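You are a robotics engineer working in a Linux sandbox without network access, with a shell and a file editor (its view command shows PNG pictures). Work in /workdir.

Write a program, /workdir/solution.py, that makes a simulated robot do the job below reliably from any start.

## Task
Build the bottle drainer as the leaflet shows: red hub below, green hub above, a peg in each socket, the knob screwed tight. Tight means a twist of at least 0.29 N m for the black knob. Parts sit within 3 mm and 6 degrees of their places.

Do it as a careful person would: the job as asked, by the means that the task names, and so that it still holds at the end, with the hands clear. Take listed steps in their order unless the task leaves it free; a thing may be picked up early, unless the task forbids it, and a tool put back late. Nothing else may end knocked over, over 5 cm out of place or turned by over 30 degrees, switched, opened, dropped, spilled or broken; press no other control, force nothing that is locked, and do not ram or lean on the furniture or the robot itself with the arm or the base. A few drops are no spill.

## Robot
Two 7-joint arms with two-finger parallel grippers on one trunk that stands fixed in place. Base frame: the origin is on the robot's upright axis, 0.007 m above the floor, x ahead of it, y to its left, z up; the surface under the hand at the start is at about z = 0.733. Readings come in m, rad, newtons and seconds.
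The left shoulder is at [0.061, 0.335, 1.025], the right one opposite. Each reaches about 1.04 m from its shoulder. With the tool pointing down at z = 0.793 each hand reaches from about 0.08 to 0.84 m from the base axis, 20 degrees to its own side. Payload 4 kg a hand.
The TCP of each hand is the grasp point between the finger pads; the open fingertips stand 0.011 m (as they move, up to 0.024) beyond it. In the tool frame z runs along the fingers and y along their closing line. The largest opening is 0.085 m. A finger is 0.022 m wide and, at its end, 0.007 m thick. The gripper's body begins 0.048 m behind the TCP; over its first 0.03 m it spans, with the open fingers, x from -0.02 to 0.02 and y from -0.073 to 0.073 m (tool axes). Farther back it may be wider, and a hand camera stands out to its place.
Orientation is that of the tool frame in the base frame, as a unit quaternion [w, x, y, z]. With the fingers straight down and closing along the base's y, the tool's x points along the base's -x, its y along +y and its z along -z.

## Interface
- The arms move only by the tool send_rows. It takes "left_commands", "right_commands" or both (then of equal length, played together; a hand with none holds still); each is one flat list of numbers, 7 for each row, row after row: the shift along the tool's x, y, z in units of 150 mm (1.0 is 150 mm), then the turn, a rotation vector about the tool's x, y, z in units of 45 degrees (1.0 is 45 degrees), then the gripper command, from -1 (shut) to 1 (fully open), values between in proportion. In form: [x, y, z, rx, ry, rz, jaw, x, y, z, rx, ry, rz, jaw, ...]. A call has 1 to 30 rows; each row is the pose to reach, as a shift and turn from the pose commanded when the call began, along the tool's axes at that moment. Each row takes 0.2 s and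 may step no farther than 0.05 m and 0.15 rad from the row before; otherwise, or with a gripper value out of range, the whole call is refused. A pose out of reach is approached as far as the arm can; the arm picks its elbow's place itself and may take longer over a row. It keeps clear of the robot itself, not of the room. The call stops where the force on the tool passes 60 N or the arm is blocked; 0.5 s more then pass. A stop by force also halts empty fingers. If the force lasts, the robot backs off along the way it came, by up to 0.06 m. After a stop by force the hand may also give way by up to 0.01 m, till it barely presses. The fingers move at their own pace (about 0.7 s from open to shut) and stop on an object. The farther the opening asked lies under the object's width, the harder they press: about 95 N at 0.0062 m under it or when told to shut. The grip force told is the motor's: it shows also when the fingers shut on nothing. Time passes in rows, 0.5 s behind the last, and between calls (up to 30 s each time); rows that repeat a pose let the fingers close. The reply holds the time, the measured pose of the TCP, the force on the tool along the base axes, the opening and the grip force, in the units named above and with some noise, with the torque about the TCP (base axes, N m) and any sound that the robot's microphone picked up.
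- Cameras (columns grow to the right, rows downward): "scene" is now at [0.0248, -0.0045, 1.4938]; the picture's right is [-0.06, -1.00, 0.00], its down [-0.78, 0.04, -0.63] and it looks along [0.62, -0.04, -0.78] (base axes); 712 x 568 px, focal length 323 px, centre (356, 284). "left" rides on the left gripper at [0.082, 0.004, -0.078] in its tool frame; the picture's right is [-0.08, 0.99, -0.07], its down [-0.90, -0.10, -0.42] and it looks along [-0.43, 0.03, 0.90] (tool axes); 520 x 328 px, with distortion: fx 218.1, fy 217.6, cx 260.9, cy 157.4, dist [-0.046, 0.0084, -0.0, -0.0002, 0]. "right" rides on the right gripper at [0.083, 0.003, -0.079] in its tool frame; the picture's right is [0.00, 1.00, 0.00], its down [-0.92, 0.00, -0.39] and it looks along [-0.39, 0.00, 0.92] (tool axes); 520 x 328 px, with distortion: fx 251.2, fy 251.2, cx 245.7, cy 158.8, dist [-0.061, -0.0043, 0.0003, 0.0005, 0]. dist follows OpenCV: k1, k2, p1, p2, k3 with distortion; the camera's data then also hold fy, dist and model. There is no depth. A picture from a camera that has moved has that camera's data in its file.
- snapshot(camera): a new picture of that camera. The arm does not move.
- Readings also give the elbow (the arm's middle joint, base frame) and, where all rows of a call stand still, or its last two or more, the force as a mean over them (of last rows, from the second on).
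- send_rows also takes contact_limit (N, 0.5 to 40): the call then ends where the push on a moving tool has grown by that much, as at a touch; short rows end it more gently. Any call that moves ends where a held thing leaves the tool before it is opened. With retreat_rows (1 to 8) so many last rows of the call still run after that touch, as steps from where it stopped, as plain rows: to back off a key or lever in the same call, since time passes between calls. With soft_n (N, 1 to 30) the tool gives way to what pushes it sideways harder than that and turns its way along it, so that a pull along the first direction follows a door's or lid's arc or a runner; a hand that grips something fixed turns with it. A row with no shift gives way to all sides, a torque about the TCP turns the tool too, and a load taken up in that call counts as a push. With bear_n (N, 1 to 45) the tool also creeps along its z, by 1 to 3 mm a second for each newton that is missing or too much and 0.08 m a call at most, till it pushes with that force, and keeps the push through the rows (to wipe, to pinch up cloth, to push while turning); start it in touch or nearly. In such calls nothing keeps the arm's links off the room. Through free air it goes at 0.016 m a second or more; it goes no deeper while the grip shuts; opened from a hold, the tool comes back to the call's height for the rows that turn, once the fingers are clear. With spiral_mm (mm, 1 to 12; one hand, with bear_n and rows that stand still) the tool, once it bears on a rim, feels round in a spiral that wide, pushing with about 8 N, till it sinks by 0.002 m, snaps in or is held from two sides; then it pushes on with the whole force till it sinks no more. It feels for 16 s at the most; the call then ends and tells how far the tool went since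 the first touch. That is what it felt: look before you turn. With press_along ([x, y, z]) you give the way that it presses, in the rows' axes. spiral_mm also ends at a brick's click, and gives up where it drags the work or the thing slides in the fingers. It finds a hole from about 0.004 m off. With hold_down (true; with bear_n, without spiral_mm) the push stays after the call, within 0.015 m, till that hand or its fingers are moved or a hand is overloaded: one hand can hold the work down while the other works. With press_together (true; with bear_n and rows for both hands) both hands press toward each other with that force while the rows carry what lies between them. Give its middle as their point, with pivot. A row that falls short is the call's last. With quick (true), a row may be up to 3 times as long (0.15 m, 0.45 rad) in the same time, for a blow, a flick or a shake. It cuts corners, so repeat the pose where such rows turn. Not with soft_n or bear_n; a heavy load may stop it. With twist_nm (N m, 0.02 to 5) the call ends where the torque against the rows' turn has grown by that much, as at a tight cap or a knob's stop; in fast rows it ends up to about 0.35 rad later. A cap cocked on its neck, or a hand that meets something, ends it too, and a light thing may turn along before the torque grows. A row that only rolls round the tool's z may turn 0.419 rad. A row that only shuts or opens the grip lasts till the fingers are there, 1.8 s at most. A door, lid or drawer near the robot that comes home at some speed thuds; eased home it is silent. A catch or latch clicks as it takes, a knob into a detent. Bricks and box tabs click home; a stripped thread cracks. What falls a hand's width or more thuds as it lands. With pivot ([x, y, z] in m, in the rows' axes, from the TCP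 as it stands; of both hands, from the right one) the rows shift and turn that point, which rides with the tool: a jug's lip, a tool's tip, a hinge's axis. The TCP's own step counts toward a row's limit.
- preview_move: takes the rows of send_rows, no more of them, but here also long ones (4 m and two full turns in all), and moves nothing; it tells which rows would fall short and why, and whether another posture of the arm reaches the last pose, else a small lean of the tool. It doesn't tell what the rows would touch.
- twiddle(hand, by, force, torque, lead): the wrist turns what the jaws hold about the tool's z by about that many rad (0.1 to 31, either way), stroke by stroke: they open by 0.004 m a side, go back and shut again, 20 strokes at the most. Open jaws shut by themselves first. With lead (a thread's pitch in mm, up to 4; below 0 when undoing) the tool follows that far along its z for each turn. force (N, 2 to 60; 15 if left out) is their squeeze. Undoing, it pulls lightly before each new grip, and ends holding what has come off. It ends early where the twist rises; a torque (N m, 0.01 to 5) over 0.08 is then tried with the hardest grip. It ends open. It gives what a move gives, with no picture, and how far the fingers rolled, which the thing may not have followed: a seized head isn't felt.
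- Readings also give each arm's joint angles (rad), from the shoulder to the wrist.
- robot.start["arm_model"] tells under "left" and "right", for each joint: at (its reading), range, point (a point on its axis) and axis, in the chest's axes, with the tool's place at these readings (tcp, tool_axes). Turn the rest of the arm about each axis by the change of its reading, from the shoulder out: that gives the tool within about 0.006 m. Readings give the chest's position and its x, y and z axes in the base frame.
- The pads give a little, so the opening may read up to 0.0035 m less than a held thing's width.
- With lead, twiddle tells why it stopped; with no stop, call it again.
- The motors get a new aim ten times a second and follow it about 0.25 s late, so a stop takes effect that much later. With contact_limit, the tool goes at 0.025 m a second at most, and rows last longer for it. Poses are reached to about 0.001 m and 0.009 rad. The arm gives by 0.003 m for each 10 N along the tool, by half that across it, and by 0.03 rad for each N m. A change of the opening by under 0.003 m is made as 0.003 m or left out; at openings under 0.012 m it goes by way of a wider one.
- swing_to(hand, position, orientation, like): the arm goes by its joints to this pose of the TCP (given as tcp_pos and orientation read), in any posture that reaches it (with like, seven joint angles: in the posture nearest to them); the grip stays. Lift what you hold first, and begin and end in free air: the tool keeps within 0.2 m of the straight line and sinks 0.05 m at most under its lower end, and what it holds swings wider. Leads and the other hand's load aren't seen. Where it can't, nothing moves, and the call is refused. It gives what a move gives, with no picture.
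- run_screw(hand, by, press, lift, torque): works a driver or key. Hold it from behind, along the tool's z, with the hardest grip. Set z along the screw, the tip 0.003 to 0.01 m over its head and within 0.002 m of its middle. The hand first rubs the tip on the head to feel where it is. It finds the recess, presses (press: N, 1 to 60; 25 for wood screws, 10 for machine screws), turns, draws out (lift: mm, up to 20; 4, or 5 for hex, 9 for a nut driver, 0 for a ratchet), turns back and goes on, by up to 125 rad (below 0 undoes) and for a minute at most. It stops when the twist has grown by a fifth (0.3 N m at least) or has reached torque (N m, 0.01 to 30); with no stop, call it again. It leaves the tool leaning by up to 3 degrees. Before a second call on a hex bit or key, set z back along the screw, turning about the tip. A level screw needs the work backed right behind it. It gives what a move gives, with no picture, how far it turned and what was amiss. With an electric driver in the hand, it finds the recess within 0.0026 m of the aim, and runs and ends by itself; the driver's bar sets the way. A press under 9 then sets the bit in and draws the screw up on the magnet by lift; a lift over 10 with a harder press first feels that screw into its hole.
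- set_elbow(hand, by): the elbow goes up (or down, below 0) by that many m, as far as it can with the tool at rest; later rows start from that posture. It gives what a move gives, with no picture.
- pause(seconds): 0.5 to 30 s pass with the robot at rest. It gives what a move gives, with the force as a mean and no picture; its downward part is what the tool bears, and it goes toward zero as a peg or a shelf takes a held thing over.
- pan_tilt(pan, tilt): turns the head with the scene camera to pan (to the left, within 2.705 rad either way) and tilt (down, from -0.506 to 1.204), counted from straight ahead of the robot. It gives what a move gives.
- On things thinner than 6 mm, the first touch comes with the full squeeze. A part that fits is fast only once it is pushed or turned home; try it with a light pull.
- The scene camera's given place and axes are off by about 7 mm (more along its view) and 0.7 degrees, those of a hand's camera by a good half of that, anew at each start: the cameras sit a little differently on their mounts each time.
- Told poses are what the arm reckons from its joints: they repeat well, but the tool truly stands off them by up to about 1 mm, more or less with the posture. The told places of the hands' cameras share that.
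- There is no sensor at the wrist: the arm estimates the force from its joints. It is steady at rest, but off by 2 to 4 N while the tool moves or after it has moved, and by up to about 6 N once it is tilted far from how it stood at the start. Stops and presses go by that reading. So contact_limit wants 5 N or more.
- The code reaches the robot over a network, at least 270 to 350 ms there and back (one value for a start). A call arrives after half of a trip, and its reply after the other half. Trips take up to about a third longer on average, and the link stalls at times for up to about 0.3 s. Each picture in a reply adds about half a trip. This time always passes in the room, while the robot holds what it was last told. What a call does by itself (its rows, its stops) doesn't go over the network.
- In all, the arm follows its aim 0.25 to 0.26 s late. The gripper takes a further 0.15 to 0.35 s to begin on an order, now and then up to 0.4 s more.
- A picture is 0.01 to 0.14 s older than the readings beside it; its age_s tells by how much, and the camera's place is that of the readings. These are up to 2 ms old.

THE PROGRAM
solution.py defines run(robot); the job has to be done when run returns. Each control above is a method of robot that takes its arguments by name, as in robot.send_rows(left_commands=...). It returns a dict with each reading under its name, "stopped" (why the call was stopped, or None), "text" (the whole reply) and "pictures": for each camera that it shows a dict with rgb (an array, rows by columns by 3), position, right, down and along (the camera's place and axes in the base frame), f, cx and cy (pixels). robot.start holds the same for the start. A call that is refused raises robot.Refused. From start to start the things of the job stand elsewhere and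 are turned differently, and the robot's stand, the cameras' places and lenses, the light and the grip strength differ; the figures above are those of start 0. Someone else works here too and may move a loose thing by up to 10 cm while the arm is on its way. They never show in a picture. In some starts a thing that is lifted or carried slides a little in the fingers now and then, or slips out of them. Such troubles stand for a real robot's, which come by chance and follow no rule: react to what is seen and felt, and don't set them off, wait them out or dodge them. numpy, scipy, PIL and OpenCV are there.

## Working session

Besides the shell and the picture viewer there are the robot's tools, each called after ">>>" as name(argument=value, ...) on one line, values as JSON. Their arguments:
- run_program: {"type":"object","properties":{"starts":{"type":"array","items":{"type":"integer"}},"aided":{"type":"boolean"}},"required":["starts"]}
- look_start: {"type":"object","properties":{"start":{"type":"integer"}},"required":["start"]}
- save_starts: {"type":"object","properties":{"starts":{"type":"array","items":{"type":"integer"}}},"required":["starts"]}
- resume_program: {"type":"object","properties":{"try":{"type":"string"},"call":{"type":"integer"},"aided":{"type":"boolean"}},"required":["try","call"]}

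Start 0 reads:
time: 0.0
left_tcp_pos: [0.4359, 0.1468, 1.0926]
left_orientation: [0.0, 0.0, 1.0, 0.0]
left_ft_force: [0.0, 0.0, 0.0]
left_wrist_torque: [0.0, 0.0, 0.0]
left_width: 0.0852
left_grasp_force: 0.1
left_joint angles: [0.103, 0.291, -0.485, 1.4, 0.134, 1.484, 2.56]
left_elbow: [0.1781, 0.3241, 1.429]
right_tcp_pos: [0.4936, -0.2274, 1.0259]
right_orientation: [0.0, 0.0, 1.0, 0.0]
right_ft_force: [0.0, 0.0, 0.0]
right_wrist_torque: [0.0, 0.0, 0.0]
right_width: 0.0852
right_grasp_force: 0.1
right_joint angles: [-0.316, 0.475, -0.853, 1.477, 0.361, 1.354, 2.581]
right_elbow: [0.2371, -0.3959, 1.401]
chest position: [-0.0001, -0.0001, 1.025]
chest axes: [[1.0, 0.0001, 0.0], [-0.0001, 1.0, 0.0], [0.0, 0.0, 1.0]]
head pan, tilt: [-0.056, 0.895]
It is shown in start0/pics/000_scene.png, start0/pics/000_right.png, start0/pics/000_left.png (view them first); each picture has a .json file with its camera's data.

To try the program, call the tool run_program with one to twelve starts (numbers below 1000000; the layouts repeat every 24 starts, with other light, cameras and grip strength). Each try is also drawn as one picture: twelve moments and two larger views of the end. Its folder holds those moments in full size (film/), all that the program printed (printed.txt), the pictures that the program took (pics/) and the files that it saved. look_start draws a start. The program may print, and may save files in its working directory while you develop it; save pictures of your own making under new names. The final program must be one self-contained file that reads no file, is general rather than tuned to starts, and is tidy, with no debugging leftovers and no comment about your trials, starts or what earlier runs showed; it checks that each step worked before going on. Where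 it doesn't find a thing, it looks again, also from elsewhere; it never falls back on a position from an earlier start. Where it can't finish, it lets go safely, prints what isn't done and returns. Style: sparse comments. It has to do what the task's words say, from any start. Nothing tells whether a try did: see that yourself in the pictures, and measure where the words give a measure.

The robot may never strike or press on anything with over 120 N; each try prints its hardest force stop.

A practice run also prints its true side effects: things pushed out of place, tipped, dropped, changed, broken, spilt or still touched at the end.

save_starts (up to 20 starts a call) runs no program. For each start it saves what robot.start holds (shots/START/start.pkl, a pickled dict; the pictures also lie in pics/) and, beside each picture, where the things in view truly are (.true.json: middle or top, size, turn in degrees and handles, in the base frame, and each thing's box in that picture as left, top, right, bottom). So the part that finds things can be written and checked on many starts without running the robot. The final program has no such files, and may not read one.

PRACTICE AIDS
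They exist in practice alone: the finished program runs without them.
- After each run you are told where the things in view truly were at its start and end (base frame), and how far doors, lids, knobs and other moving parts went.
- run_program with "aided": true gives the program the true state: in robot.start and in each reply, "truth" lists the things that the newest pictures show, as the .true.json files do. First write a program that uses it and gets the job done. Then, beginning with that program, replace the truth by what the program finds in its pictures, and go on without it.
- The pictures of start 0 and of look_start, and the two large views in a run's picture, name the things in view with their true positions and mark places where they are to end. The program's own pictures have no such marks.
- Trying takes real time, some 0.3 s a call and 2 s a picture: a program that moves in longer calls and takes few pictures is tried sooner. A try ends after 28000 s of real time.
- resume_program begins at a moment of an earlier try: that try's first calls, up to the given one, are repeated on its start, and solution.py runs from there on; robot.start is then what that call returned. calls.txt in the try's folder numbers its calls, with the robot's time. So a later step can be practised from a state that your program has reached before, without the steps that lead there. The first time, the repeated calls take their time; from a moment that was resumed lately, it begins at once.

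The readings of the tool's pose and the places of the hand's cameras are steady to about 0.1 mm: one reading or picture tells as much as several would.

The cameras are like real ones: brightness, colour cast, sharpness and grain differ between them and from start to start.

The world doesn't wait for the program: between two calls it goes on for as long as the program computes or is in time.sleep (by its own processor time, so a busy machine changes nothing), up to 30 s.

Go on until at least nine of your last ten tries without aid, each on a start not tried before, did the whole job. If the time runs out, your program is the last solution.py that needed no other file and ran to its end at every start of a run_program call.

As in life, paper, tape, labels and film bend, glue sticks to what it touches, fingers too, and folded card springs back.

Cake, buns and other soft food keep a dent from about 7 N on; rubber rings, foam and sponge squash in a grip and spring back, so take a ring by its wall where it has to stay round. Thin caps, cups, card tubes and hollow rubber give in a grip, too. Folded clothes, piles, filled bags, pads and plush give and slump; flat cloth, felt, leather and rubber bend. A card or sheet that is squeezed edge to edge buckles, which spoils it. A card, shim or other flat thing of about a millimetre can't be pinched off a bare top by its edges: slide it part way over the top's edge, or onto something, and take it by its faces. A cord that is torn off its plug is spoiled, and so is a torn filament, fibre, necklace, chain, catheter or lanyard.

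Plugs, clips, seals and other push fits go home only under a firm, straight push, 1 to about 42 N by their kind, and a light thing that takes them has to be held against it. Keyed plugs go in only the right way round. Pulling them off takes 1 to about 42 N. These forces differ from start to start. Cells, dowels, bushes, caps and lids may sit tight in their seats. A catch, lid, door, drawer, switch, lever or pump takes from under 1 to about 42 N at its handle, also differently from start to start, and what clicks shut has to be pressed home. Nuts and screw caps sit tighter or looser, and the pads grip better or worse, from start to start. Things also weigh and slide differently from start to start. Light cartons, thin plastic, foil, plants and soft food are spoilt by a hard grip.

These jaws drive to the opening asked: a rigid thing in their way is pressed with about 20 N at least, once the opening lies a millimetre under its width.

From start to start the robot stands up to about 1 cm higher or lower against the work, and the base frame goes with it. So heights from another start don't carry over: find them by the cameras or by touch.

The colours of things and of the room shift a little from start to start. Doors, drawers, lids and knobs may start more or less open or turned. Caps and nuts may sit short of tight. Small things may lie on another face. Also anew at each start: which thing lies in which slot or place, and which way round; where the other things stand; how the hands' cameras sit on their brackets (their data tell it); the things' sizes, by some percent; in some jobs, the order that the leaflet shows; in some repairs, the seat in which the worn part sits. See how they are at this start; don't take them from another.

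```bash
cd /workdir; ls -laR . | head -50; for f in start0/pics/*.json; do echo $f; cat $f; echo; done; nproc; free -g
```

```text
.:
total 16
drwxr-xr-x  4 agent agent 4096 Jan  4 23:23 .
drwxr-xr-x 22 root  root  4096 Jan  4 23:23 ..
drwxr-xr-x  2 agent agent 4096 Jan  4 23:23 pics
drwxr-xr-x  3 agent agent 4096 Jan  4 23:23 start0

./pics:
total 8
drwxr-xr-x 2 agent agent 4096 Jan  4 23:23 .
drwxr-xr-x 4 agent agent 4096 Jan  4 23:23 ..

./start0:
total 12
drwxr-xr-x 3 agent agent 4096 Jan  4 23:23 .
drwxr-xr-x 4 agent agent 4096 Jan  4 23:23 ..
drwxr-xr-x 2 agent agent 4096 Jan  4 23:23 pics

./start0/pics:
total 1184
drwxr-xr-x 2 agent agent   4096 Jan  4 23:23 .
drwxr-xr-x 3 agent agent   4096 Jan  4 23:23 ..
-rw-r--r-- 1 agent agent    274 Jan  1  1970 000_left.json
-rw-r--r-- 1 agent agent 246144 Jan  1  1970 000_left.png
-rw-r--r-- 1 agent agent    273 Jan  1  1970 000_right.json
-rw-r--r-- 1 agent agent 281533 Jan  1  1970 000_right.png
-rw-r--r-- 1 agent agent    200 Jan  1  1970 000_scene.json
-rw-r--r-- 1 agent agent 658029 Jan  1  1970 000_scene.png
start0/pics/000_left.json
{"position": [0.3544, 0.1499, 1.1699], "right": [0.0777, 0.9948, 0.0661], "down": [0.9017, -0.0983, 0.4213], "along": [0.4255, 0.0269, -0.9046], "f": 218.1, "cx": 260.9, "cy": 157.4, "fy": 217.6, "dist": [-0.046, 0.0084, -0.0, -0.0002, 0], "model": "radial", "age_s": 0.103}
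start0/pics/000_right.json
{"position": [0.4105, -0.2236, 1.1055], "right": [0.0036, 1.0, -0.0032], "down": [0.9204, -0.002, 0.391], "along": [0.391, -0.0044, -0.9204], "f": 251.2, "cx": 245.7, "cy": 158.8, "fy": 251.2, "dist": [-0.061, -0.0043, 0.0003, 0.0005, 0], "model": "radial", "age_s": 0.117}
start0/pics/000_scene.json
{"position": [0.0248, -0.0045, 1.4938], "right": [-0.0561, -0.9984, 0.0], "down": [-0.7793, 0.0438, -0.6251], "along": [0.6241, -0.0351, -0.7805], "f": 323.3, "cx": 356.0, "cy": 284.0, "age_s": 0.092}
2
               total        used        free      shared  buff/cache   available
Mem:               3           0           3           0           0           3
Swap:              0           0           0
```

View /workdir/start0/pics/000_scene.png

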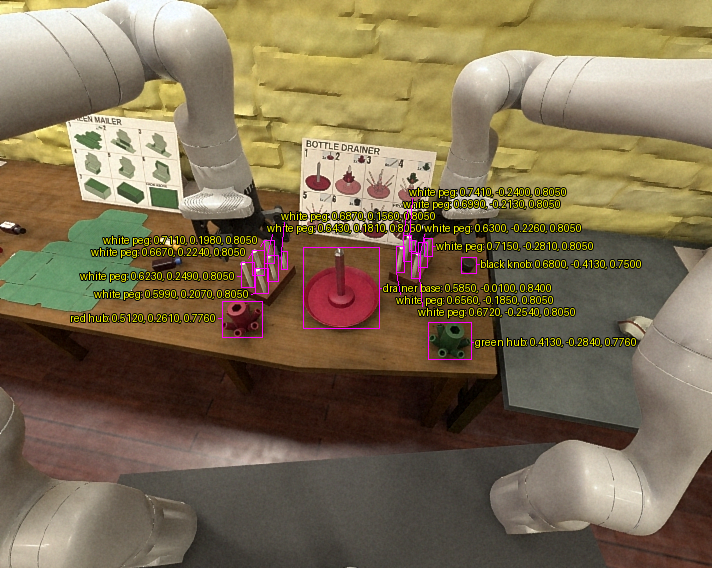

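View /workdir/start0/pics/000_right.png

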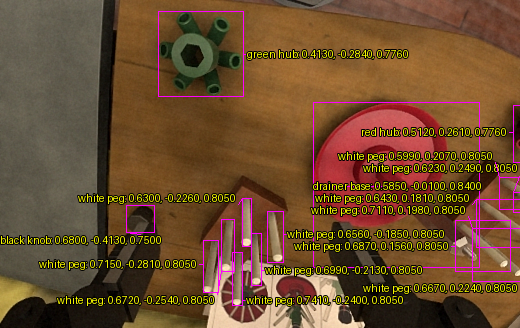

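View /workdir/start0/pics/000_left.png

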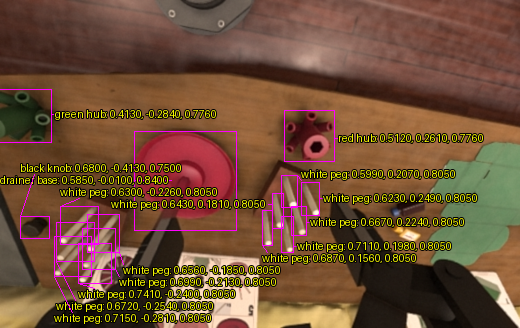

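>>> save_starts(starts=[0,1,2,3,4,5,6,7,8,9,10,11])

```text
shots/0: start.pkl, pics/000_scene.true.json, pics/000_right.true.json, pics/000_left.true.json
shots/1: start.pkl, pics/000_scene.true.json, pics/000_right.true.json, pics/000_left.true.json
shots/2: start.pkl, pics/000_scene.true.json, pics/000_right.true.json, pics/000_left.true.json
shots/3: start.pkl, pics/000_scene.true.json, pics/000_right.true.json, pics/000_left.true.json
shots/4: start.pkl, pics/000_scene.true.json, pics/000_right.true.json, pics/000_left.true.json
shots/5: start.pkl, pics/000_scene.true.json, pics/000_right.true.json, pics/000_left.true.json
shots/6: start.pkl, pics/000_scene.true.json, pics/000_right.true.json, pics/000_left.true.json
shots/7: start.pkl, pics/000_scene.true.json, pics/000_right.true.json, pics/000_left.true.json
shots/8: start.pkl, pics/000_scene.true.json, pics/000_right.true.json, pics/000_left.true.json
shots/9: start.pkl, pics/000_scene.true.json, pics/000_right.true.json, pics/000_left.true.json
shots/10: start.pkl, pics/000_scene.true.json, pics/000_right.true.json, pics/000_left.true.json
shots/11: start.pkl, pics/000_scene.true.json, pics/000_right.true.json, pics/000_left.true.json
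```

```bash
cd /workdir; ls -R shots | head -40; cat shots/0/pics/*scene*.true.json; python3 -c "import sys,cv2,scipy,numpy;print(sys.version,cv2.__version__,scipy.__version__,numpy.__version__)"; pip list 2>/dev/null
```

```text
shots:
0
1
10
11
2
3
4
5
6
7
8
9

shots/0:
pics
start.pkl

shots/0/pics:
000_left.json
000_left.png
000_left.true.json
000_right.json
000_right.png
000_right.true.json
000_scene.json
000_scene.png
000_scene.true.json

shots/1:
pics
start.pkl

shots/1/pics:
000_left.json
000_left.png
000_left.true.json
000_right.json
000_right.png
000_right.true.json
{"time_s": 0.0, "things": [{"name": "drainer base", "centre": [0.585, -0.01, 0.84], "size": [0.219, 0.214, 0.214], "yaw": -24.0, "tilt": 0, "foot_top_z": [0.733, 0.947], "box": [303, 247, 379, 328]}, {"name": "white peg", "centre": [0.623, 0.249, 0.805], "size": [0.012, 0.012, 0.127], "yaw": -14.0, "tilt": 0, "foot_top_z": [0.741, 0.868], "box": [241, 262, 254, 287]}, {"name": "white peg", "centre": [0.667, 0.224, 0.805], "size": [0.012, 0.012, 0.127], "yaw": -27.0, "tilt": 0, "foot_top_z": [0.741, 0.868], "box": [252, 250, 264, 275]}, {"name": "white peg", "centre": [0.711, 0.198, 0.805], "size": [0.012, 0.012, 0.127], "yaw": -54.0, "tilt": 0, "foot_top_z": [0.741, 0.868], "box": [264, 240, 274, 263]}, {"name": "white peg", "centre": [0.599, 0.207, 0.805], "size": [0.012, 0.012, 0.127], "yaw": -73.0, "tilt": 0, "foot_top_z": [0.741, 0.868], "box": [255, 268, 268, 293]}, {"name": "white peg", "centre": [0.643, 0.181, 0.805], "size": [0.012, 0.012, 0.127], "yaw": 96.0, "tilt": 0, "foot_top_z": [0.741, 0.868], "box": [267, 255, 278, 281]}, {"name": "white peg", "centre": [0.687, 0.156, 0.805], "size": [0.012, 0.012, 0.127], "yaw": 144.0, "tilt": 0, "foot_top_z": [0.741, 0.868], "box": [281, 251, 287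, 269]}, {"name": "red hub", "centre": [0.512, 0.261, 0.776], "size": [0.11, 0.099, 0.086], "yaw": 116.0, "tilt": 0, "foot_top_z": [0.733, 0.819], "box": [222, 301, 262, 337]}, {"name": "white peg", "centre": [0.656, -0.185, 0.805], "size": [0.012, 0.012, 0.127], "yaw": 107.0, "tilt": 0, "foot_top_z": [0.741, 0.868], "box": [396, 246, 404, 272]}, {"name": "white peg", "centre": [0.699, -0.213, 0.805], "size": [0.012, 0.012, 0.127], "yaw": 166.0, "tilt": 0, "foot_top_z": [0.741, 0.868], "box": [403, 235, 411, 261]}, {"name": "white peg", "centre": [0.741, -0.24, 0.805], "size": [0.012, 0.012, 0.127], "yaw": 108.0, "tilt": 0, "foot_top_z": [0.741, 0.868], "box": [409, 240, 415, 251]}, {"name": "white peg", "centre": [0.63, -0.226, 0.805], "size": [0.012, 0.012, 0.127], "yaw": 69.0, "tilt": 0, "foot_top_z": [0.741, 0.868], "box": [411, 253, 420, 278]}, {"name": "white peg", "centre": [0.672, -0.254, 0.805], "size": [0.012, 0.012, 0.127], "yaw": -112.0, "tilt": 0, "foot_top_z": [0.741, 0.868], "box": [418, 242, 427, 267]}, {"name": "white peg", "centre": [0.715, -0.281, 0.805], "size": [0.012, 0.012, 0.127], "yaw": -170.0, "tilt": 0, "foot_top_z": [0.741, 0.868], "box": [424, 238, 432, 256]}, {"name": "green hub", "centre": [0.413, -0.284, 0.776], "size": [0.099, 0.11, 0.086], "yaw": -129.0, "tilt": 0, "foot_top_z": [0.733, 0.819], "box": [428, 322, 471, 359]}, {"name": "black knob", "centre": [0.68, -0.413, 0.75], "size": [0.043, 0.043, 0.035], "yaw": 158.0, "tilt": 0, "foot_top_z": [0.733, 0.768], "box": [461, 257, 476, 273]}]}3.13.15 (main, Aug  5 2026, 12:25:43) [GCC 15.3.0] 4.12.0 1.16.1 2.3.5
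```

```bash
cd /workdir; mkdir -p view; cat > mk.py <<'E'
import cv2,sys,numpy as np
def crop(p,box,s,out):
    im=cv2.imread(p); x0,y0,x1,y1=box
    cv2.imwrite(out,cv2.resize(im[y0:y1,x0:x1],None,fx=s,fy=s,interpolation=cv2.INTER_CUBIC))
if __name__=="__main__":
    a=sys.argv
    crop(a[1],list(map(int,a[2:6])),float(a[6]),a[7])
E
python3 mk.py shots/0/pics/000_scene.png 200 120 520 380 4 view/a.png
python3 mk.py shots/0/pics/000_right.png 0 0 520 328 3 view/b.png
python3 - <<'E'
import pickle,json
s=pickle.load(open('/workdir/shots/0/start.pkl','rb'))
for k,v in s.items():
    if k=='pictures':
        for c,d in v.items(): print(c,{kk:(vv if kk!='rgb' else vv.shape) for kk,vv in d.items()})
    else: print(k,':',v)
for i in range(12):
    t=json.load(open(f'/workdir/shots/{i}/pics/000_scene.true.json'))['things']
    print(i, sum(x['name']=='white peg' for x in t))
    seen=0
    for x in t:
        if 'peg' in x['name']:
            seen+=1
            if seen not in (1,7): continue
        print('   ',x['name'],x['centre'],x['size'],x['yaw'],x['tilt'],x['foot_top_z'])
E
```

```text
stopped : None
text : time: 0.0
left_tcp_pos: [0.4359, 0.1468, 1.0926]
left_orientation: [0.0, 0.0, 1.0, 0.0]
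left_ft_force: [0.0, 0.0, 0.0]
left_wrist_torque: [0.0, 0.0, 0.0]
left_width: 0.0852
left_grasp_force: 0.1
left_joint angles: [0.103, 0.291, -0.485, 1.4, 0.134, 1.484, 2.56]
left_elbow: [0.1781, 0.3241, 1.429]
right_tcp_pos: [0.4936, -0.2274, 1.0259]
right_orientation: [0.0, 0.0, 1.0, 0.0]
right_ft_force: [0.0, 0.0, 0.0]
right_wrist_torque: [0.0, 0.0, 0.0]
right_width: 0.0852
right_grasp_force: 0.1
right_joint angles: [-0.316, 0.475, -0.853, 1.477, 0.361, 1.354, 2.581]
right_elbow: [0.2371, -0.3959, 1.401]
chest position: [-0.0001, -0.0001, 1.025]
chest axes: [[1.0, 0.0001, 0.0], [-0.0001, 1.0, 0.0], [0.0, 0.0, 1.0]]
head pan, tilt: [-0.056, 0.895]
time : 0.0
left_tcp_pos : [0.4359, 0.1468, 1.0926]
left_orientation : [0.0, 0.0, 1.0, 0.0]
left_ft_force : [0.0, 0.0, 0.0]
left_wrist_torque : [0.0, 0.0, 0.0]
left_width : 0.0852
left_grasp_force : 0.1
left_joint angles : [0.103, 0.291, -0.485, 1.4, 0.134, 1.484, 2.56]
left_elbow : [0.1781, 0.3241, 1.429]
right_tcp_pos : [0.4936, -0.2274, 1.0259]
right_orientation : [0.0, 0.0, 1.0, 0.0]
right_ft_force : [0.0, 0.0, 0.0]
right_wrist_torque : [0.0, 0.0, 0.0]
right_width : 0.0852
right_grasp_force : 0.1
right_joint angles : [-0.316, 0.475, -0.853, 1.477, 0.361, 1.354, 2.581]
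right_elbow : [0.2371, -0.3959, 1.401]
chest position : [-0.0001, -0.0001, 1.025]
chest axes : [[1.0, 0.0001, 0.0], [-0.0001, 1.0, 0.0], [0.0, 0.0, 1.0]]
head pan, tilt : [-0.056, 0.895]
scene {'position': array([ 0.0248, -0.0045,  1.4938]), 'right': array([-0.0561, -0.9984,  0.    ]), 'down': array([-0.7793,  0.0438, -0.6251]), 'along': array([ 0.6241, -0.0351, -0.7805]), 'f': 323.3, 'cx': 356.0, 'cy': 284.0, 'age_s': 0.092, 'rgb': (568, 712, 3)}
right {'position': array([ 0.4105, -0.2236,  1.1055]), 'right': array([ 0.0036,  1.    , -0.0032]), 'down': array([ 0.9204, -0.002 ,  0.391 ]), 'along': array([ 0.391 , -0.0044, -0.9204]), 'f': 251.2, 'cx': 245.7, 'cy': 158.8, 'fy': 251.2, 'dist': array([-0.061 , -0.0043,  0.0003,  0.0005,  0.    ]), 'model': 'radial', 'age_s': 0.117, 'rgb': (328, 520, 3)}
left {'position': array([0.3544, 0.1499, 1.1699]), 'right': array([0.0777, 0.9948, 0.0661]), 'down': array([ 0.9017, -0.0983,  0.4213]), 'along': array([ 0.4255,  0.0269, -0.9046]), 'f': 218.1, 'cx': 260.9, 'cy': 157.4, 'fy': 217.6, 'dist': array([-0.046 ,  0.0084, -0.    , -0.0002,  0.    ]), 'model': 'radial', 'age_s': 0.103, 'rgb': (328, 520, 3)}
arm_model : {'left': {'at': [0.10228, 0.29077, -0.48468, 1.4001, 0.13491, 1.4837, 2.5604], 'range': [[-3.05433, 3.05433], [-2.19911, 2.19911], [-3.05433, 3.05433], [0.03491, 2.53073], [-3.05433, 3.05433], [-2.04204, 2.04204], [-3.05433, 3.05433]], 'point': [[0.06, 0.33, -0.1284], [0.0606, 0.3353, 0.0], [0.1212, 0.3355, 0.2015], [0.1778, 0.324, 0.4039], [0.3479, 0.2047, 0.3866], [0.436, 0.1466, 0.3773], [0.4359, 0.1465, 0.2099]], 'axis': [[0.0, 0.0, -1.0], [0.1022, 0.9948, 0.0], [0.2852, -0.0293, 0.958], [0.5344, 0.8346, -0.1336], [0.8325, -0.5471, -0.0873], [0.5492, 0.8357, 0.0004], [-0.0001, 0.0006, -1.0]], 'slides': [False, False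, False, False, False, False, False], 'tcp': [0.4359, 0.1466, 0.0678], 'tool_axes': [[-1.0, 0.0002, 0.0001], [0.0002, 1.0, 0.0006], [-0.0001, 0.0006, -1.0]]}, 'right': {'at': [-0.31643, 0.47543, -0.85347, 1.47655, 0.36111, 1.35385, 2.58082], 'range': [[-3.05433, 3.05433], [-2.19911, 2.19911], [-3.05433, 3.05433], [0.03491, 2.53073], [-3.05433, 3.05433], [-2.04204, 2.04204], [-3.05433, 3.05433]], 'point': [[0.06, -0.33, -0.1284], [0.0583, -0.3351, 0.0], [0.1479, -0.3711, 0.187], [0.2366, -0.3958, 0.3763], [0.4063, -0.2824, 0.3335], [0.4939, -0.2273, 0.3106], [0.4937, -0.2273, 0.1432]], 'axis': [[0.0, 0.0, 1.0], [0.3111, 0.9504, 0.0], [-0.435, 0.1424, -0.8891], [-0.4322, 0.8332, 0.3449], [-0.8274, -0.5185, 0.2159], [-0.5311, 0.8473, -0.0001], [0.0006, 0.0005, 1.0]], 'slides': [False, False, False, False, False, False, False], 'tcp': [0.4936, -0.2273, 0.0011], 'tool_axes': [[-1.0, 0.0009, 0.0006], [0.0009, 1.0, -0.0005], [-0.0006, -0.0005, -1.0]]}}
0 12
    drainer base [0.585, -0.01, 0.84] [0.219, 0.214, 0.214] -24.0 0 [0.733, 0.947]
    white peg [0.623, 0.249, 0.805] [0.012, 0.012, 0.127] -14.0 0 [0.741, 0.868]
    red hub [0.512, 0.261, 0.776] [0.11, 0.099, 0.086] 116.0 0 [0.733, 0.819]
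    white peg [0.656, -0.185, 0.805] [0.012, 0.012, 0.127] 107.0 0 [0.741, 0.868]
    green hub [0.413, -0.284, 0.776] [0.099, 0.11, 0.086] -129.0 0 [0.733, 0.819]
    black knob [0.68, -0.413, 0.75] [0.043, 0.043, 0.035] 158.0 0 [0.733, 0.768]
1 12
    drainer base [0.681, -0.007, 0.839] [0.219, 0.214, 0.214] -45.0 0 [0.732, 0.946]
    white peg [0.566, 0.248, 0.804] [0.012, 0.012, 0.127] 18.0 0 [0.74, 0.867]
    red hub [0.459, 0.239, 0.775] [0.11, 0.099, 0.086] -115.0 0 [0.732, 0.819]
    white peg [0.597, -0.221, 0.804] [0.012, 0.012, 0.127] -53.0 0 [0.74, 0.867]
    green hub [0.456, -0.083, 0.775] [0.099, 0.11, 0.086] 173.0 0 [0.732, 0.819]
    black knob [0.602, -0.343, 0.749] [0.043, 0.043, 0.035] -84.0 0 [0.732, 0.767]
2 12
    drainer base [0.587, -0.029, 0.83] [0.203, 0.198, 0.198] 71.0 0 [0.731, 0.929]
    white peg [0.551, 0.216, 0.797] [0.011, 0.011, 0.117] 86.0 0 [0.739, 0.856]
    red hub [0.368, -0.067, 0.771] [0.102, 0.091, 0.08] 15.0 0 [0.731, 0.811]
    white peg [0.523, -0.202, 0.797] [0.011, 0.011, 0.117] -154.0 0 [0.739, 0.856]
    green hub [0.396, 0.241, 0.771] [0.091, 0.102, 0.08] 79.0 0 [0.731, 0.811]
    black knob [0.545, -0.328, 0.747] [0.039, 0.039, 0.032] 55.0 0 [0.731, 0.763]
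3 12
    drainer base [0.659, -0.1, 0.846] [0.208, 0.203, 0.204] -99.0 0 [0.744, 0.948]
    white peg [0.663, 0.197, 0.812] [0.012, 0.012, 0.121] -135.0 0 [0.752, 0.873]
    red hub [0.502, -0.329, 0.785] [0.105, 0.094, 0.082] 25.0 0 [0.744, 0.826]
    white peg [0.646, -0.311, 0.812] [0.012, 0.012, 0.121] 114.0 0 [0.752, 0.873]
    green hub [0.491, 0.03, 0.785] [0.094, 0.105, 0.082] -71.0 0 [0.744, 0.826]
    black knob [0.477, -0.453, 0.761] [0.041, 0.041, 0.033] -102.0 0 [0.744, 0.777]
4 12
    drainer base [0.544, 0.008, 0.849] [0.217, 0.211, 0.212] 63.0 0 [0.743, 0.955]
    white peg [0.445, 0.251, 0.814] [0.012, 0.012, 0.125] -127.0 0 [0.751, 0.876]
    red hub [0.328, 0.085, 0.786] [0.109, 0.098, 0.085] -22.0 0 [0.743, 0.828]
    white peg [0.559, -0.171, 0.814] [0.012, 0.012, 0.125] 50.0 0 [0.751, 0.876]
    green hub [0.419, -0.199, 0.786] [0.098, 0.109, 0.085] -107.0 0 [0.743, 0.828]
    black knob [0.623, -0.371, 0.76] [0.042, 0.042, 0.034] 175.0 0 [0.743, 0.777]
5 12
    drainer base [0.417, 0.183, 0.834] [0.211, 0.206, 0.206] 94.0 0 [0.731, 0.937]
    white peg [0.586, 0.407, 0.8] [0.012, 0.012, 0.122] 101.0 0 [0.739, 0.861]
    red hub [0.404, 0.462, 0.772] [0.106, 0.095, 0.083] -75.0 0 [0.731, 0.814]
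    white peg [0.569, -0.003, 0.8] [0.012, 0.012, 0.122] -22.0 0 [0.739, 0.861]
    green hub [0.597, -0.166, 0.772] [0.095, 0.106, 0.083] 41.0 0 [0.731, 0.814]
    black knob [0.455, -0.155, 0.747] [0.041, 0.041, 0.033] -150.0 0 [0.731, 0.764]
6 12
    drainer base [0.541, -0.138, 0.844] [0.212, 0.207, 0.207] -90.0 0 [0.74, 0.948]
    white peg [0.645, 0.033, 0.81] [0.012, 0.012, 0.123] 100.0 0 [0.748, 0.871]
    red hub [0.448, -0.371, 0.782] [0.107, 0.096, 0.084] -43.0 0 [0.74, 0.824]
    white peg [0.585, -0.356, 0.81] [0.012, 0.012, 0.123] 55.0 0 [0.748, 0.871]
    green hub [0.456, 0.036, 0.782] [0.096, 0.107, 0.084] -125.0 0 [0.74, 0.824]
    black knob [0.374, -0.469, 0.757] [0.041, 0.041, 0.033] 90.0 0 [0.74, 0.774]
7 12
    drainer base [0.462, -0.152, 0.853] [0.217, 0.211, 0.212] -171.0 0 [0.747, 0.959]
    white peg [0.61, 0.069, 0.818] [0.012, 0.012, 0.126] 43.0 0 [0.755, 0.881]
    red hub [0.431, 0.088, 0.79] [0.109, 0.098, 0.085] -66.0 0 [0.747, 0.832]
    white peg [0.503, -0.387, 0.818] [0.012, 0.012, 0.126] -101.0 0 [0.755, 0.881]
    green hub [0.354, -0.403, 0.79] [0.098, 0.109, 0.085] -127.0 0 [0.747, 0.832]
    black knob [0.512, -0.548, 0.764] [0.042, 0.042, 0.034] -176.0 0 [0.747, 0.781]
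8 12
    drainer base [0.598, -0.156, 0.853] [0.212, 0.207, 0.207] -91.0 0 [0.75, 0.957]
    white peg [0.601, 0.098, 0.819] [0.012, 0.012, 0.123] -126.0 0 [0.758, 0.88]
    red hub [0.377, -0.327, 0.791] [0.107, 0.095, 0.083] -149.0 0 [0.75, 0.833]
    white peg [0.497, -0.352, 0.819] [0.012, 0.012, 0.123] -94.0 0 [0.758, 0.88]
    green hub [0.393, -0.154, 0.791] [0.095, 0.107, 0.083] -177.0 0 [0.75, 0.833]
    black knob [0.486, -0.489, 0.766] [0.041, 0.041, 0.033] 52.0 0 [0.75, 0.783]
9 12
    drainer base [0.47, -0.026, 0.847] [0.209, 0.204, 0.204] -160.0 0 [0.745, 0.949]
    white peg [0.554, 0.193, 0.813] [0.012, 0.012, 0.121] 93.0 0 [0.753, 0.874]
    red hub [0.362, -0.274, 0.786] [0.105, 0.094, 0.082] -40.0 0 [0.745, 0.827]
    white peg [0.5, -0.315, 0.813] [0.012, 0.012, 0.121] 78.0 0 [0.753, 0.874]
    green hub [0.386, 0.225, 0.786] [0.094, 0.105, 0.082] -26.0 0 [0.745, 0.827]
    black knob [0.64, -0.428, 0.762] [0.041, 0.041, 0.033] 169.0 0 [0.745, 0.778]
10 12
    drainer base [0.66, 0.093, 0.845] [0.211, 0.206, 0.206] -19.0 0 [0.742, 0.948]
    white peg [0.613, 0.301, 0.811] [0.012, 0.012, 0.122] -142.0 0 [0.75, 0.872]
    red hub [0.535, -0.278, 0.783] [0.106, 0.095, 0.083] 11.0 0 [0.742, 0.825]
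    white peg [0.6, -0.147, 0.811] [0.012, 0.012, 0.122] 38.0 0 [0.75, 0.872]
    green hub [0.476, 0.117, 0.783] [0.095, 0.106, 0.083] 160.0 0 [0.742, 0.825]
    black knob [0.847, -0.209, 0.759] [0.041, 0.041, 0.033] 14.0 0 [0.742, 0.775]
11 12
    drainer base [0.666, -0.011, 0.847] [0.2, 0.195, 0.195] 0.0 0 [0.749, 0.944]
    white peg [0.599, 0.222, 0.814] [0.011, 0.011, 0.116] -58.0 0 [0.756, 0.872]
    red hub [0.487, -0.135, 0.788] [0.101, 0.09, 0.079] -56.0 0 [0.749, 0.828]
    white peg [0.637, -0.181, 0.814] [0.011, 0.011, 0.116] 61.0 0 [0.756, 0.872]
    green hub [0.475, 0.264, 0.788] [0.09, 0.101, 0.079] 110.0 0 [0.749, 0.828]
    black knob [0.808, -0.222, 0.765] [0.039, 0.039, 0.031] 69.0 0 [0.749, 0.781]
```

View /workdir/view/a.png

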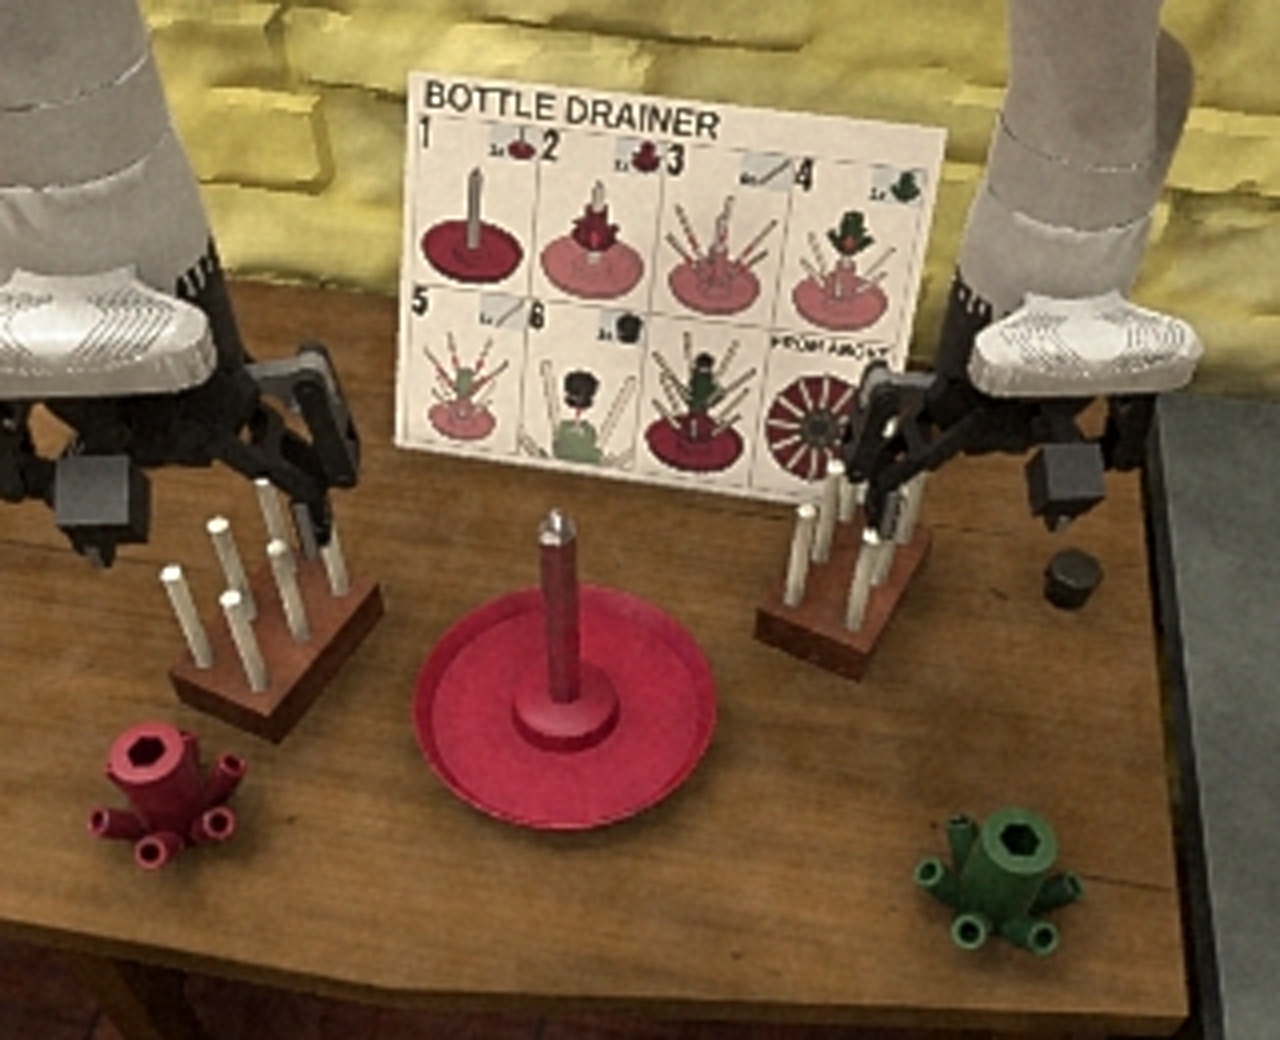

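View /workdir/view/b.png

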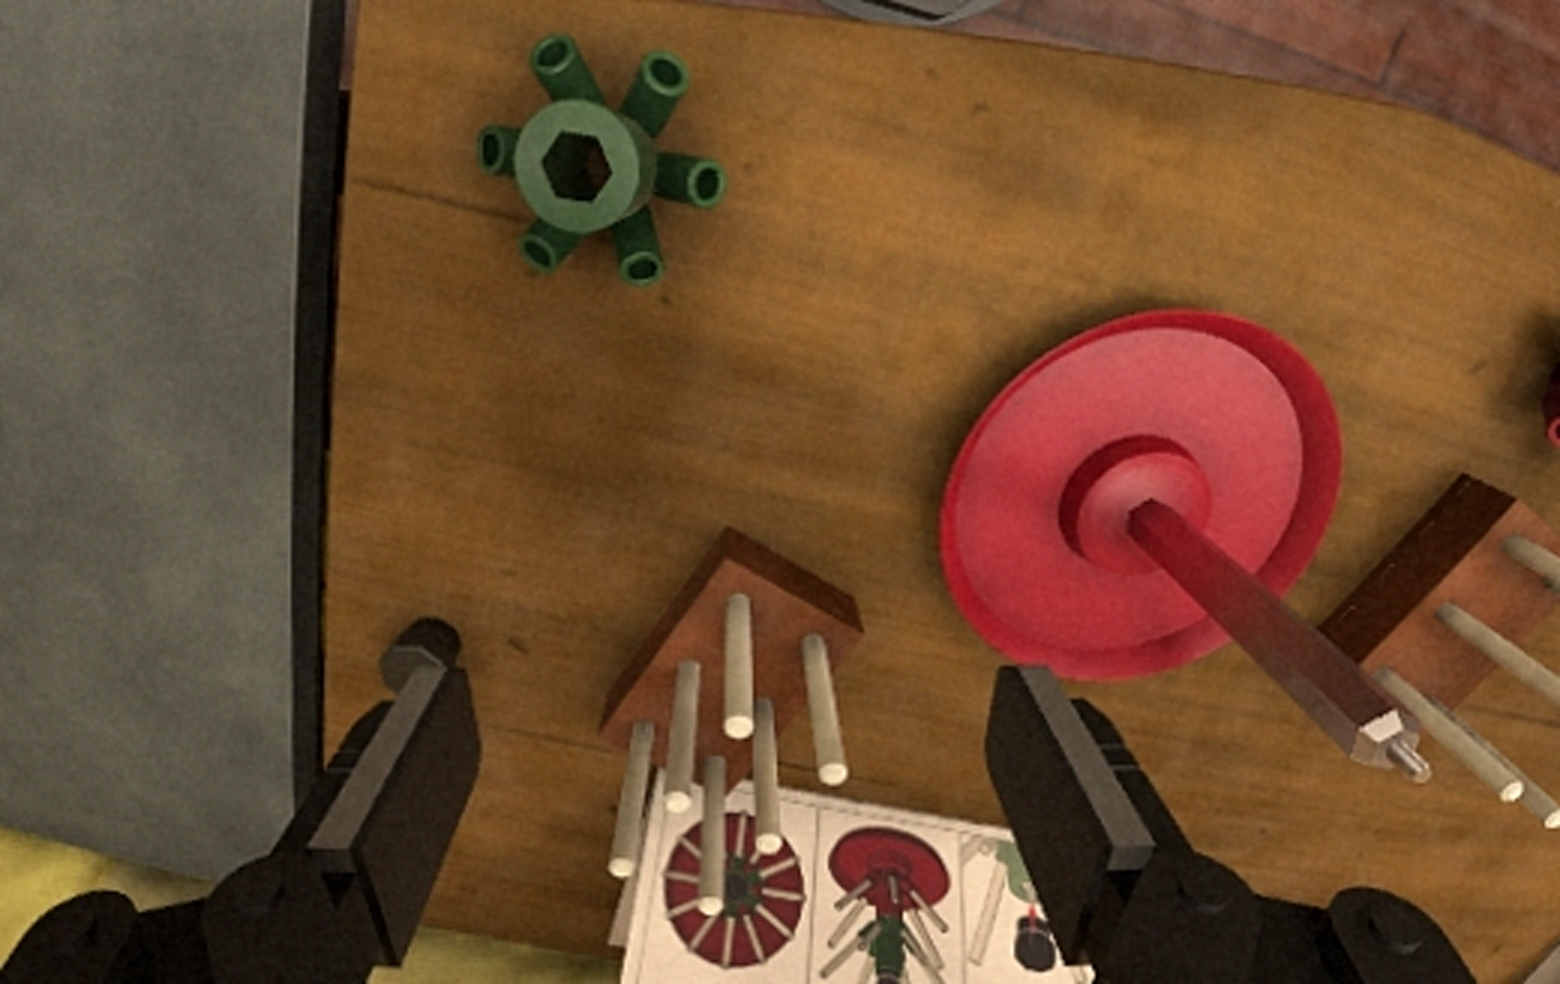

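>>> save_starts(starts=[12,13,14,15,16,17,18,19,20,21,22,23])

```text
shots/12: start.pkl, pics/000_scene.true.json, pics/000_right.true.json, pics/000_left.true.json
shots/13: start.pkl, pics/000_scene.true.json, pics/000_right.true.json, pics/000_left.true.json
shots/14: start.pkl, pics/000_scene.true.json, pics/000_right.true.json, pics/000_left.true.json
shots/15: start.pkl, pics/000_scene.true.json, pics/000_right.true.json, pics/000_left.true.json
shots/16: start.pkl, pics/000_scene.true.json, pics/000_right.true.json, pics/000_left.true.json
shots/17: start.pkl, pics/000_scene.true.json, pics/000_right.true.json, pics/000_left.true.json
shots/18: start.pkl, pics/000_scene.true.json, pics/000_right.true.json, pics/000_left.true.json
shots/19: start.pkl, pics/000_scene.true.json, pics/000_right.true.json, pics/000_left.true.json
shots/20: start.pkl, pics/000_scene.true.json, pics/000_right.true.json, pics/000_left.true.json
shots/21: start.pkl, pics/000_scene.true.json, pics/000_right.true.json, pics/000_left.true.json
shots/22: start.pkl, pics/000_scene.true.json, pics/000_right.true.json, pics/000_left.true.json
shots/23: start.pkl, pics/000_scene.true.json, pics/000_right.true.json, pics/000_left.true.json
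```

```bash
cd /workdir; python3 - <<'E'
import cv2,numpy as np,json
for k in range(4):
    ims=[cv2.imread(f'shots/{i}/pics/000_scene.png')[60:460,30:690] for i in range(k*6,k*6+6)]
    cv2.imwrite(f'view/m{k}.png',np.vstack([np.hstack(ims[:2]),np.hstack(ims[2:4]),np.hstack(ims[4:])]))
for i in range(12,24):
    t=json.load(open(f'/workdir/shots/{i}/pics/000_scene.true.json'))['things']
    print(i, sum(x['name']=='white peg' for x in t))
    seen=0
    for x in t:
        if 'peg' in x['name']:
            seen+=1
            if seen not in (1,7): continue
        print('   ',x['name'],x['centre'],x['size'],x['yaw'],x['tilt'],x['foot_top_z'])
E
```

```text
12 12
    drainer base [0.66, 0.304, 0.85] [0.208, 0.202, 0.203] -70.0 0 [0.748, 0.951]
    white peg [0.621, 0.486, 0.816] [0.012, 0.012, 0.12] 114.0 0 [0.756, 0.876]
    red hub [0.475, 0.44, 0.789] [0.104, 0.094, 0.082] -174.0 0 [0.749, 0.83]
    white peg [0.668, 0.073, 0.816] [0.012, 0.012, 0.12] -163.0 0 [0.756, 0.876]
    green hub [0.48, 0.045, 0.789] [0.094, 0.104, 0.082] 164.0 0 [0.749, 0.83]
    black knob [0.435, 0.168, 0.765] [0.04, 0.04, 0.033] -25.0 0 [0.748, 0.781]
13 12
    drainer base [0.583, 0.094, 0.848] [0.208, 0.203, 0.204] -84.0 0 [0.746, 0.949]
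    white peg [0.637, 0.247, 0.814] [0.012, 0.012, 0.121] -118.0 0 [0.753, 0.874]
    red hub [0.484, 0.34, 0.787] [0.105, 0.094, 0.082] 6.0 0 [0.746, 0.828]
    white peg [0.564, -0.195, 0.814] [0.012, 0.012, 0.121] -77.0 0 [0.753, 0.874]
    green hub [0.433, -0.163, 0.787] [0.094, 0.105, 0.082] 141.0 0 [0.746, 0.828]
    black knob [0.603, -0.304, 0.762] [0.041, 0.041, 0.033] 177.0 0 [0.746, 0.779]
14 12
    drainer base [0.682, -0.075, 0.843] [0.201, 0.196, 0.197] -2.0 0 [0.745, 0.942]
    white peg [0.608, 0.191, 0.811] [0.011, 0.011, 0.117] -115.0 0 [0.752, 0.869]
    red hub [0.487, 0.083, 0.785] [0.101, 0.091, 0.079] -118.0 0 [0.745, 0.824]
    white peg [0.655, -0.227, 0.811] [0.011, 0.011, 0.117] 65.0 0 [0.752, 0.869]
    green hub [0.538, -0.336, 0.785] [0.091, 0.101, 0.079] 77.0 0 [0.745, 0.824]
    black knob [0.617, -0.388, 0.761] [0.039, 0.039, 0.032] 172.0 0 [0.745, 0.777]
15 12
    drainer base [0.625, 0.043, 0.845] [0.216, 0.211, 0.211] -111.0 0 [0.739, 0.951]
    white peg [0.576, 0.303, 0.81] [0.012, 0.012, 0.125] 115.0 0 [0.748, 0.873]
    red hub [0.419, 0.095, 0.782] [0.109, 0.098, 0.085] 160.0 0 [0.739, 0.825]
    white peg [0.619, -0.176, 0.81] [0.012, 0.012, 0.125] -1.0 0 [0.748, 0.873]
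    green hub [0.43, -0.328, 0.782] [0.098, 0.109, 0.085] -127.0 0 [0.739, 0.825]
    black knob [0.61, -0.365, 0.757] [0.042, 0.042, 0.034] 66.0 0 [0.739, 0.774]
16 12
    drainer base [0.523, 0.172, 0.829] [0.201, 0.196, 0.196] 119.0 0 [0.731, 0.927]
    white peg [0.485, 0.42, 0.797] [0.011, 0.011, 0.116] 51.0 0 [0.739, 0.855]
    red hub [0.43, -0.134, 0.771] [0.101, 0.09, 0.079] 164.0 0 [0.731, 0.81]
    white peg [0.529, 0.004, 0.797] [0.011, 0.011, 0.116] -69.0 0 [0.739, 0.855]
    green hub [0.323, 0.457, 0.771] [0.09, 0.101, 0.079] 117.0 0 [0.731, 0.81]
    black knob [0.563, -0.106, 0.747] [0.039, 0.039, 0.032] -31.0 0 [0.731, 0.763]
17 12
    drainer base [0.622, 0.108, 0.842] [0.207, 0.202, 0.202] -149.0 0 [0.741, 0.943]
    white peg [0.483, 0.368, 0.808] [0.012, 0.012, 0.12] -62.0 0 [0.748, 0.868]
    red hub [0.455, -0.111, 0.781] [0.104, 0.093, 0.081] -92.0 0 [0.741, 0.822]
    white peg [0.672, -0.027, 0.808] [0.012, 0.012, 0.12] -29.0 0 [0.748, 0.868]
    green hub [0.425, 0.041, 0.781] [0.093, 0.104, 0.081] -49.0 0 [0.741, 0.822]
    black knob [0.596, -0.211, 0.757] [0.04, 0.04, 0.033] -165.0 0 [0.74, 0.773]
18 12
    drainer base [0.594, 0.02, 0.845] [0.22, 0.214, 0.215] -151.0 0 [0.738, 0.952]
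    white peg [0.545, 0.27, 0.809] [0.012, 0.012, 0.127] -158.0 0 [0.746, 0.873]
    red hub [0.338, 0.145, 0.781] [0.11, 0.099, 0.086] 131.0 0 [0.738, 0.824]
    white peg [0.54, -0.145, 0.809] [0.012, 0.012, 0.127] -115.0 0 [0.746, 0.873]
    green hub [0.438, -0.277, 0.781] [0.099, 0.11, 0.086] 20.0 0 [0.738, 0.824]
    black knob [0.375, -0.061, 0.755] [0.043, 0.043, 0.035] -79.0 0 [0.738, 0.772]
19 12
    drainer base [0.558, 0.168, 0.84] [0.207, 0.202, 0.202] -150.0 0 [0.739, 0.941]
    white peg [0.559, 0.434, 0.806] [0.012, 0.012, 0.12] -153.0 0 [0.746, 0.866]
    red hub [0.396, 0.484, 0.78] [0.104, 0.093, 0.081] -111.0 0 [0.739, 0.82]
    white peg [0.6, 0.015, 0.806] [0.012, 0.012, 0.12] -77.0 0 [0.746, 0.866]
    green hub [0.495, -0.053, 0.78] [0.093, 0.104, 0.081] -2.0 0 [0.739, 0.82]
    black knob [0.908, 0.034, 0.755] [0.04, 0.04, 0.033] 150.0 0 [0.739, 0.771]
20 12
    drainer base [0.599, 0.036, 0.851] [0.208, 0.203, 0.204] -76.0 0 [0.749, 0.952]
    white peg [0.637, 0.241, 0.817] [0.012, 0.012, 0.121] 47.0 0 [0.757, 0.877]
    red hub [0.444, 0.286, 0.79] [0.105, 0.094, 0.082] 119.0 0 [0.749, 0.831]
    white peg [0.624, -0.145, 0.817] [0.012, 0.012, 0.121] 86.0 0 [0.757, 0.877]
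    green hub [0.447, -0.159, 0.79] [0.094, 0.105, 0.082] 142.0 0 [0.749, 0.831]
    black knob [0.444, -0.027, 0.765] [0.041, 0.041, 0.033] -52.0 0 [0.749, 0.782]
21 12
    drainer base [0.49, 0.142, 0.844] [0.206, 0.2, 0.201] 113.0 0 [0.744, 0.944]
    white peg [0.627, 0.368, 0.811] [0.011, 0.011, 0.119] -80.0 0 [0.751, 0.87]
    red hub [0.484, -0.079, 0.784] [0.103, 0.093, 0.081] 80.0 0 [0.744, 0.825]
    white peg [0.575, -0.003, 0.811] [0.011, 0.011, 0.119] -76.0 0 [0.751, 0.87]
    green hub [0.461, 0.329, 0.784] [0.093, 0.103, 0.081] 136.0 0 [0.744, 0.825]
    black knob [0.726, 0.083, 0.76] [0.04, 0.04, 0.032] 4.0 0 [0.744, 0.776]
22 12
    drainer base [0.602, -0.064, 0.847] [0.206, 0.201, 0.201] 85.0 0 [0.747, 0.948]
    white peg [0.668, 0.19, 0.814] [0.011, 0.011, 0.119] 5.0 0 [0.754, 0.874]
    red hub [0.595, -0.437, 0.787] [0.104, 0.093, 0.081] 180.0 0 [0.747, 0.828]
    white peg [0.614, -0.295, 0.814] [0.011, 0.011, 0.119] -144.0 0 [0.754, 0.874]
    green hub [0.542, 0.254, 0.787] [0.093, 0.104, 0.081] 114.0 0 [0.747, 0.828]
    black knob [0.504, -0.263, 0.763] [0.04, 0.04, 0.032] -73.0 0 [0.747, 0.779]
23 12
    drainer base [0.501, -0.02, 0.835] [0.204, 0.199, 0.2] 71.0 0 [0.735, 0.935]
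    white peg [0.692, 0.223, 0.802] [0.011, 0.011, 0.118] -4.0 0 [0.742, 0.861]
    red hub [0.425, -0.265, 0.775] [0.103, 0.092, 0.08] 137.0 0 [0.735, 0.815]
    white peg [0.592, -0.238, 0.802] [0.011, 0.011, 0.118] -57.0 0 [0.742, 0.861]
    green hub [0.534, 0.191, 0.775] [0.092, 0.103, 0.08] -122.0 0 [0.735, 0.815]
    black knob [0.696, -0.354, 0.751] [0.04, 0.04, 0.032] 117.0 0 [0.735, 0.767]
```

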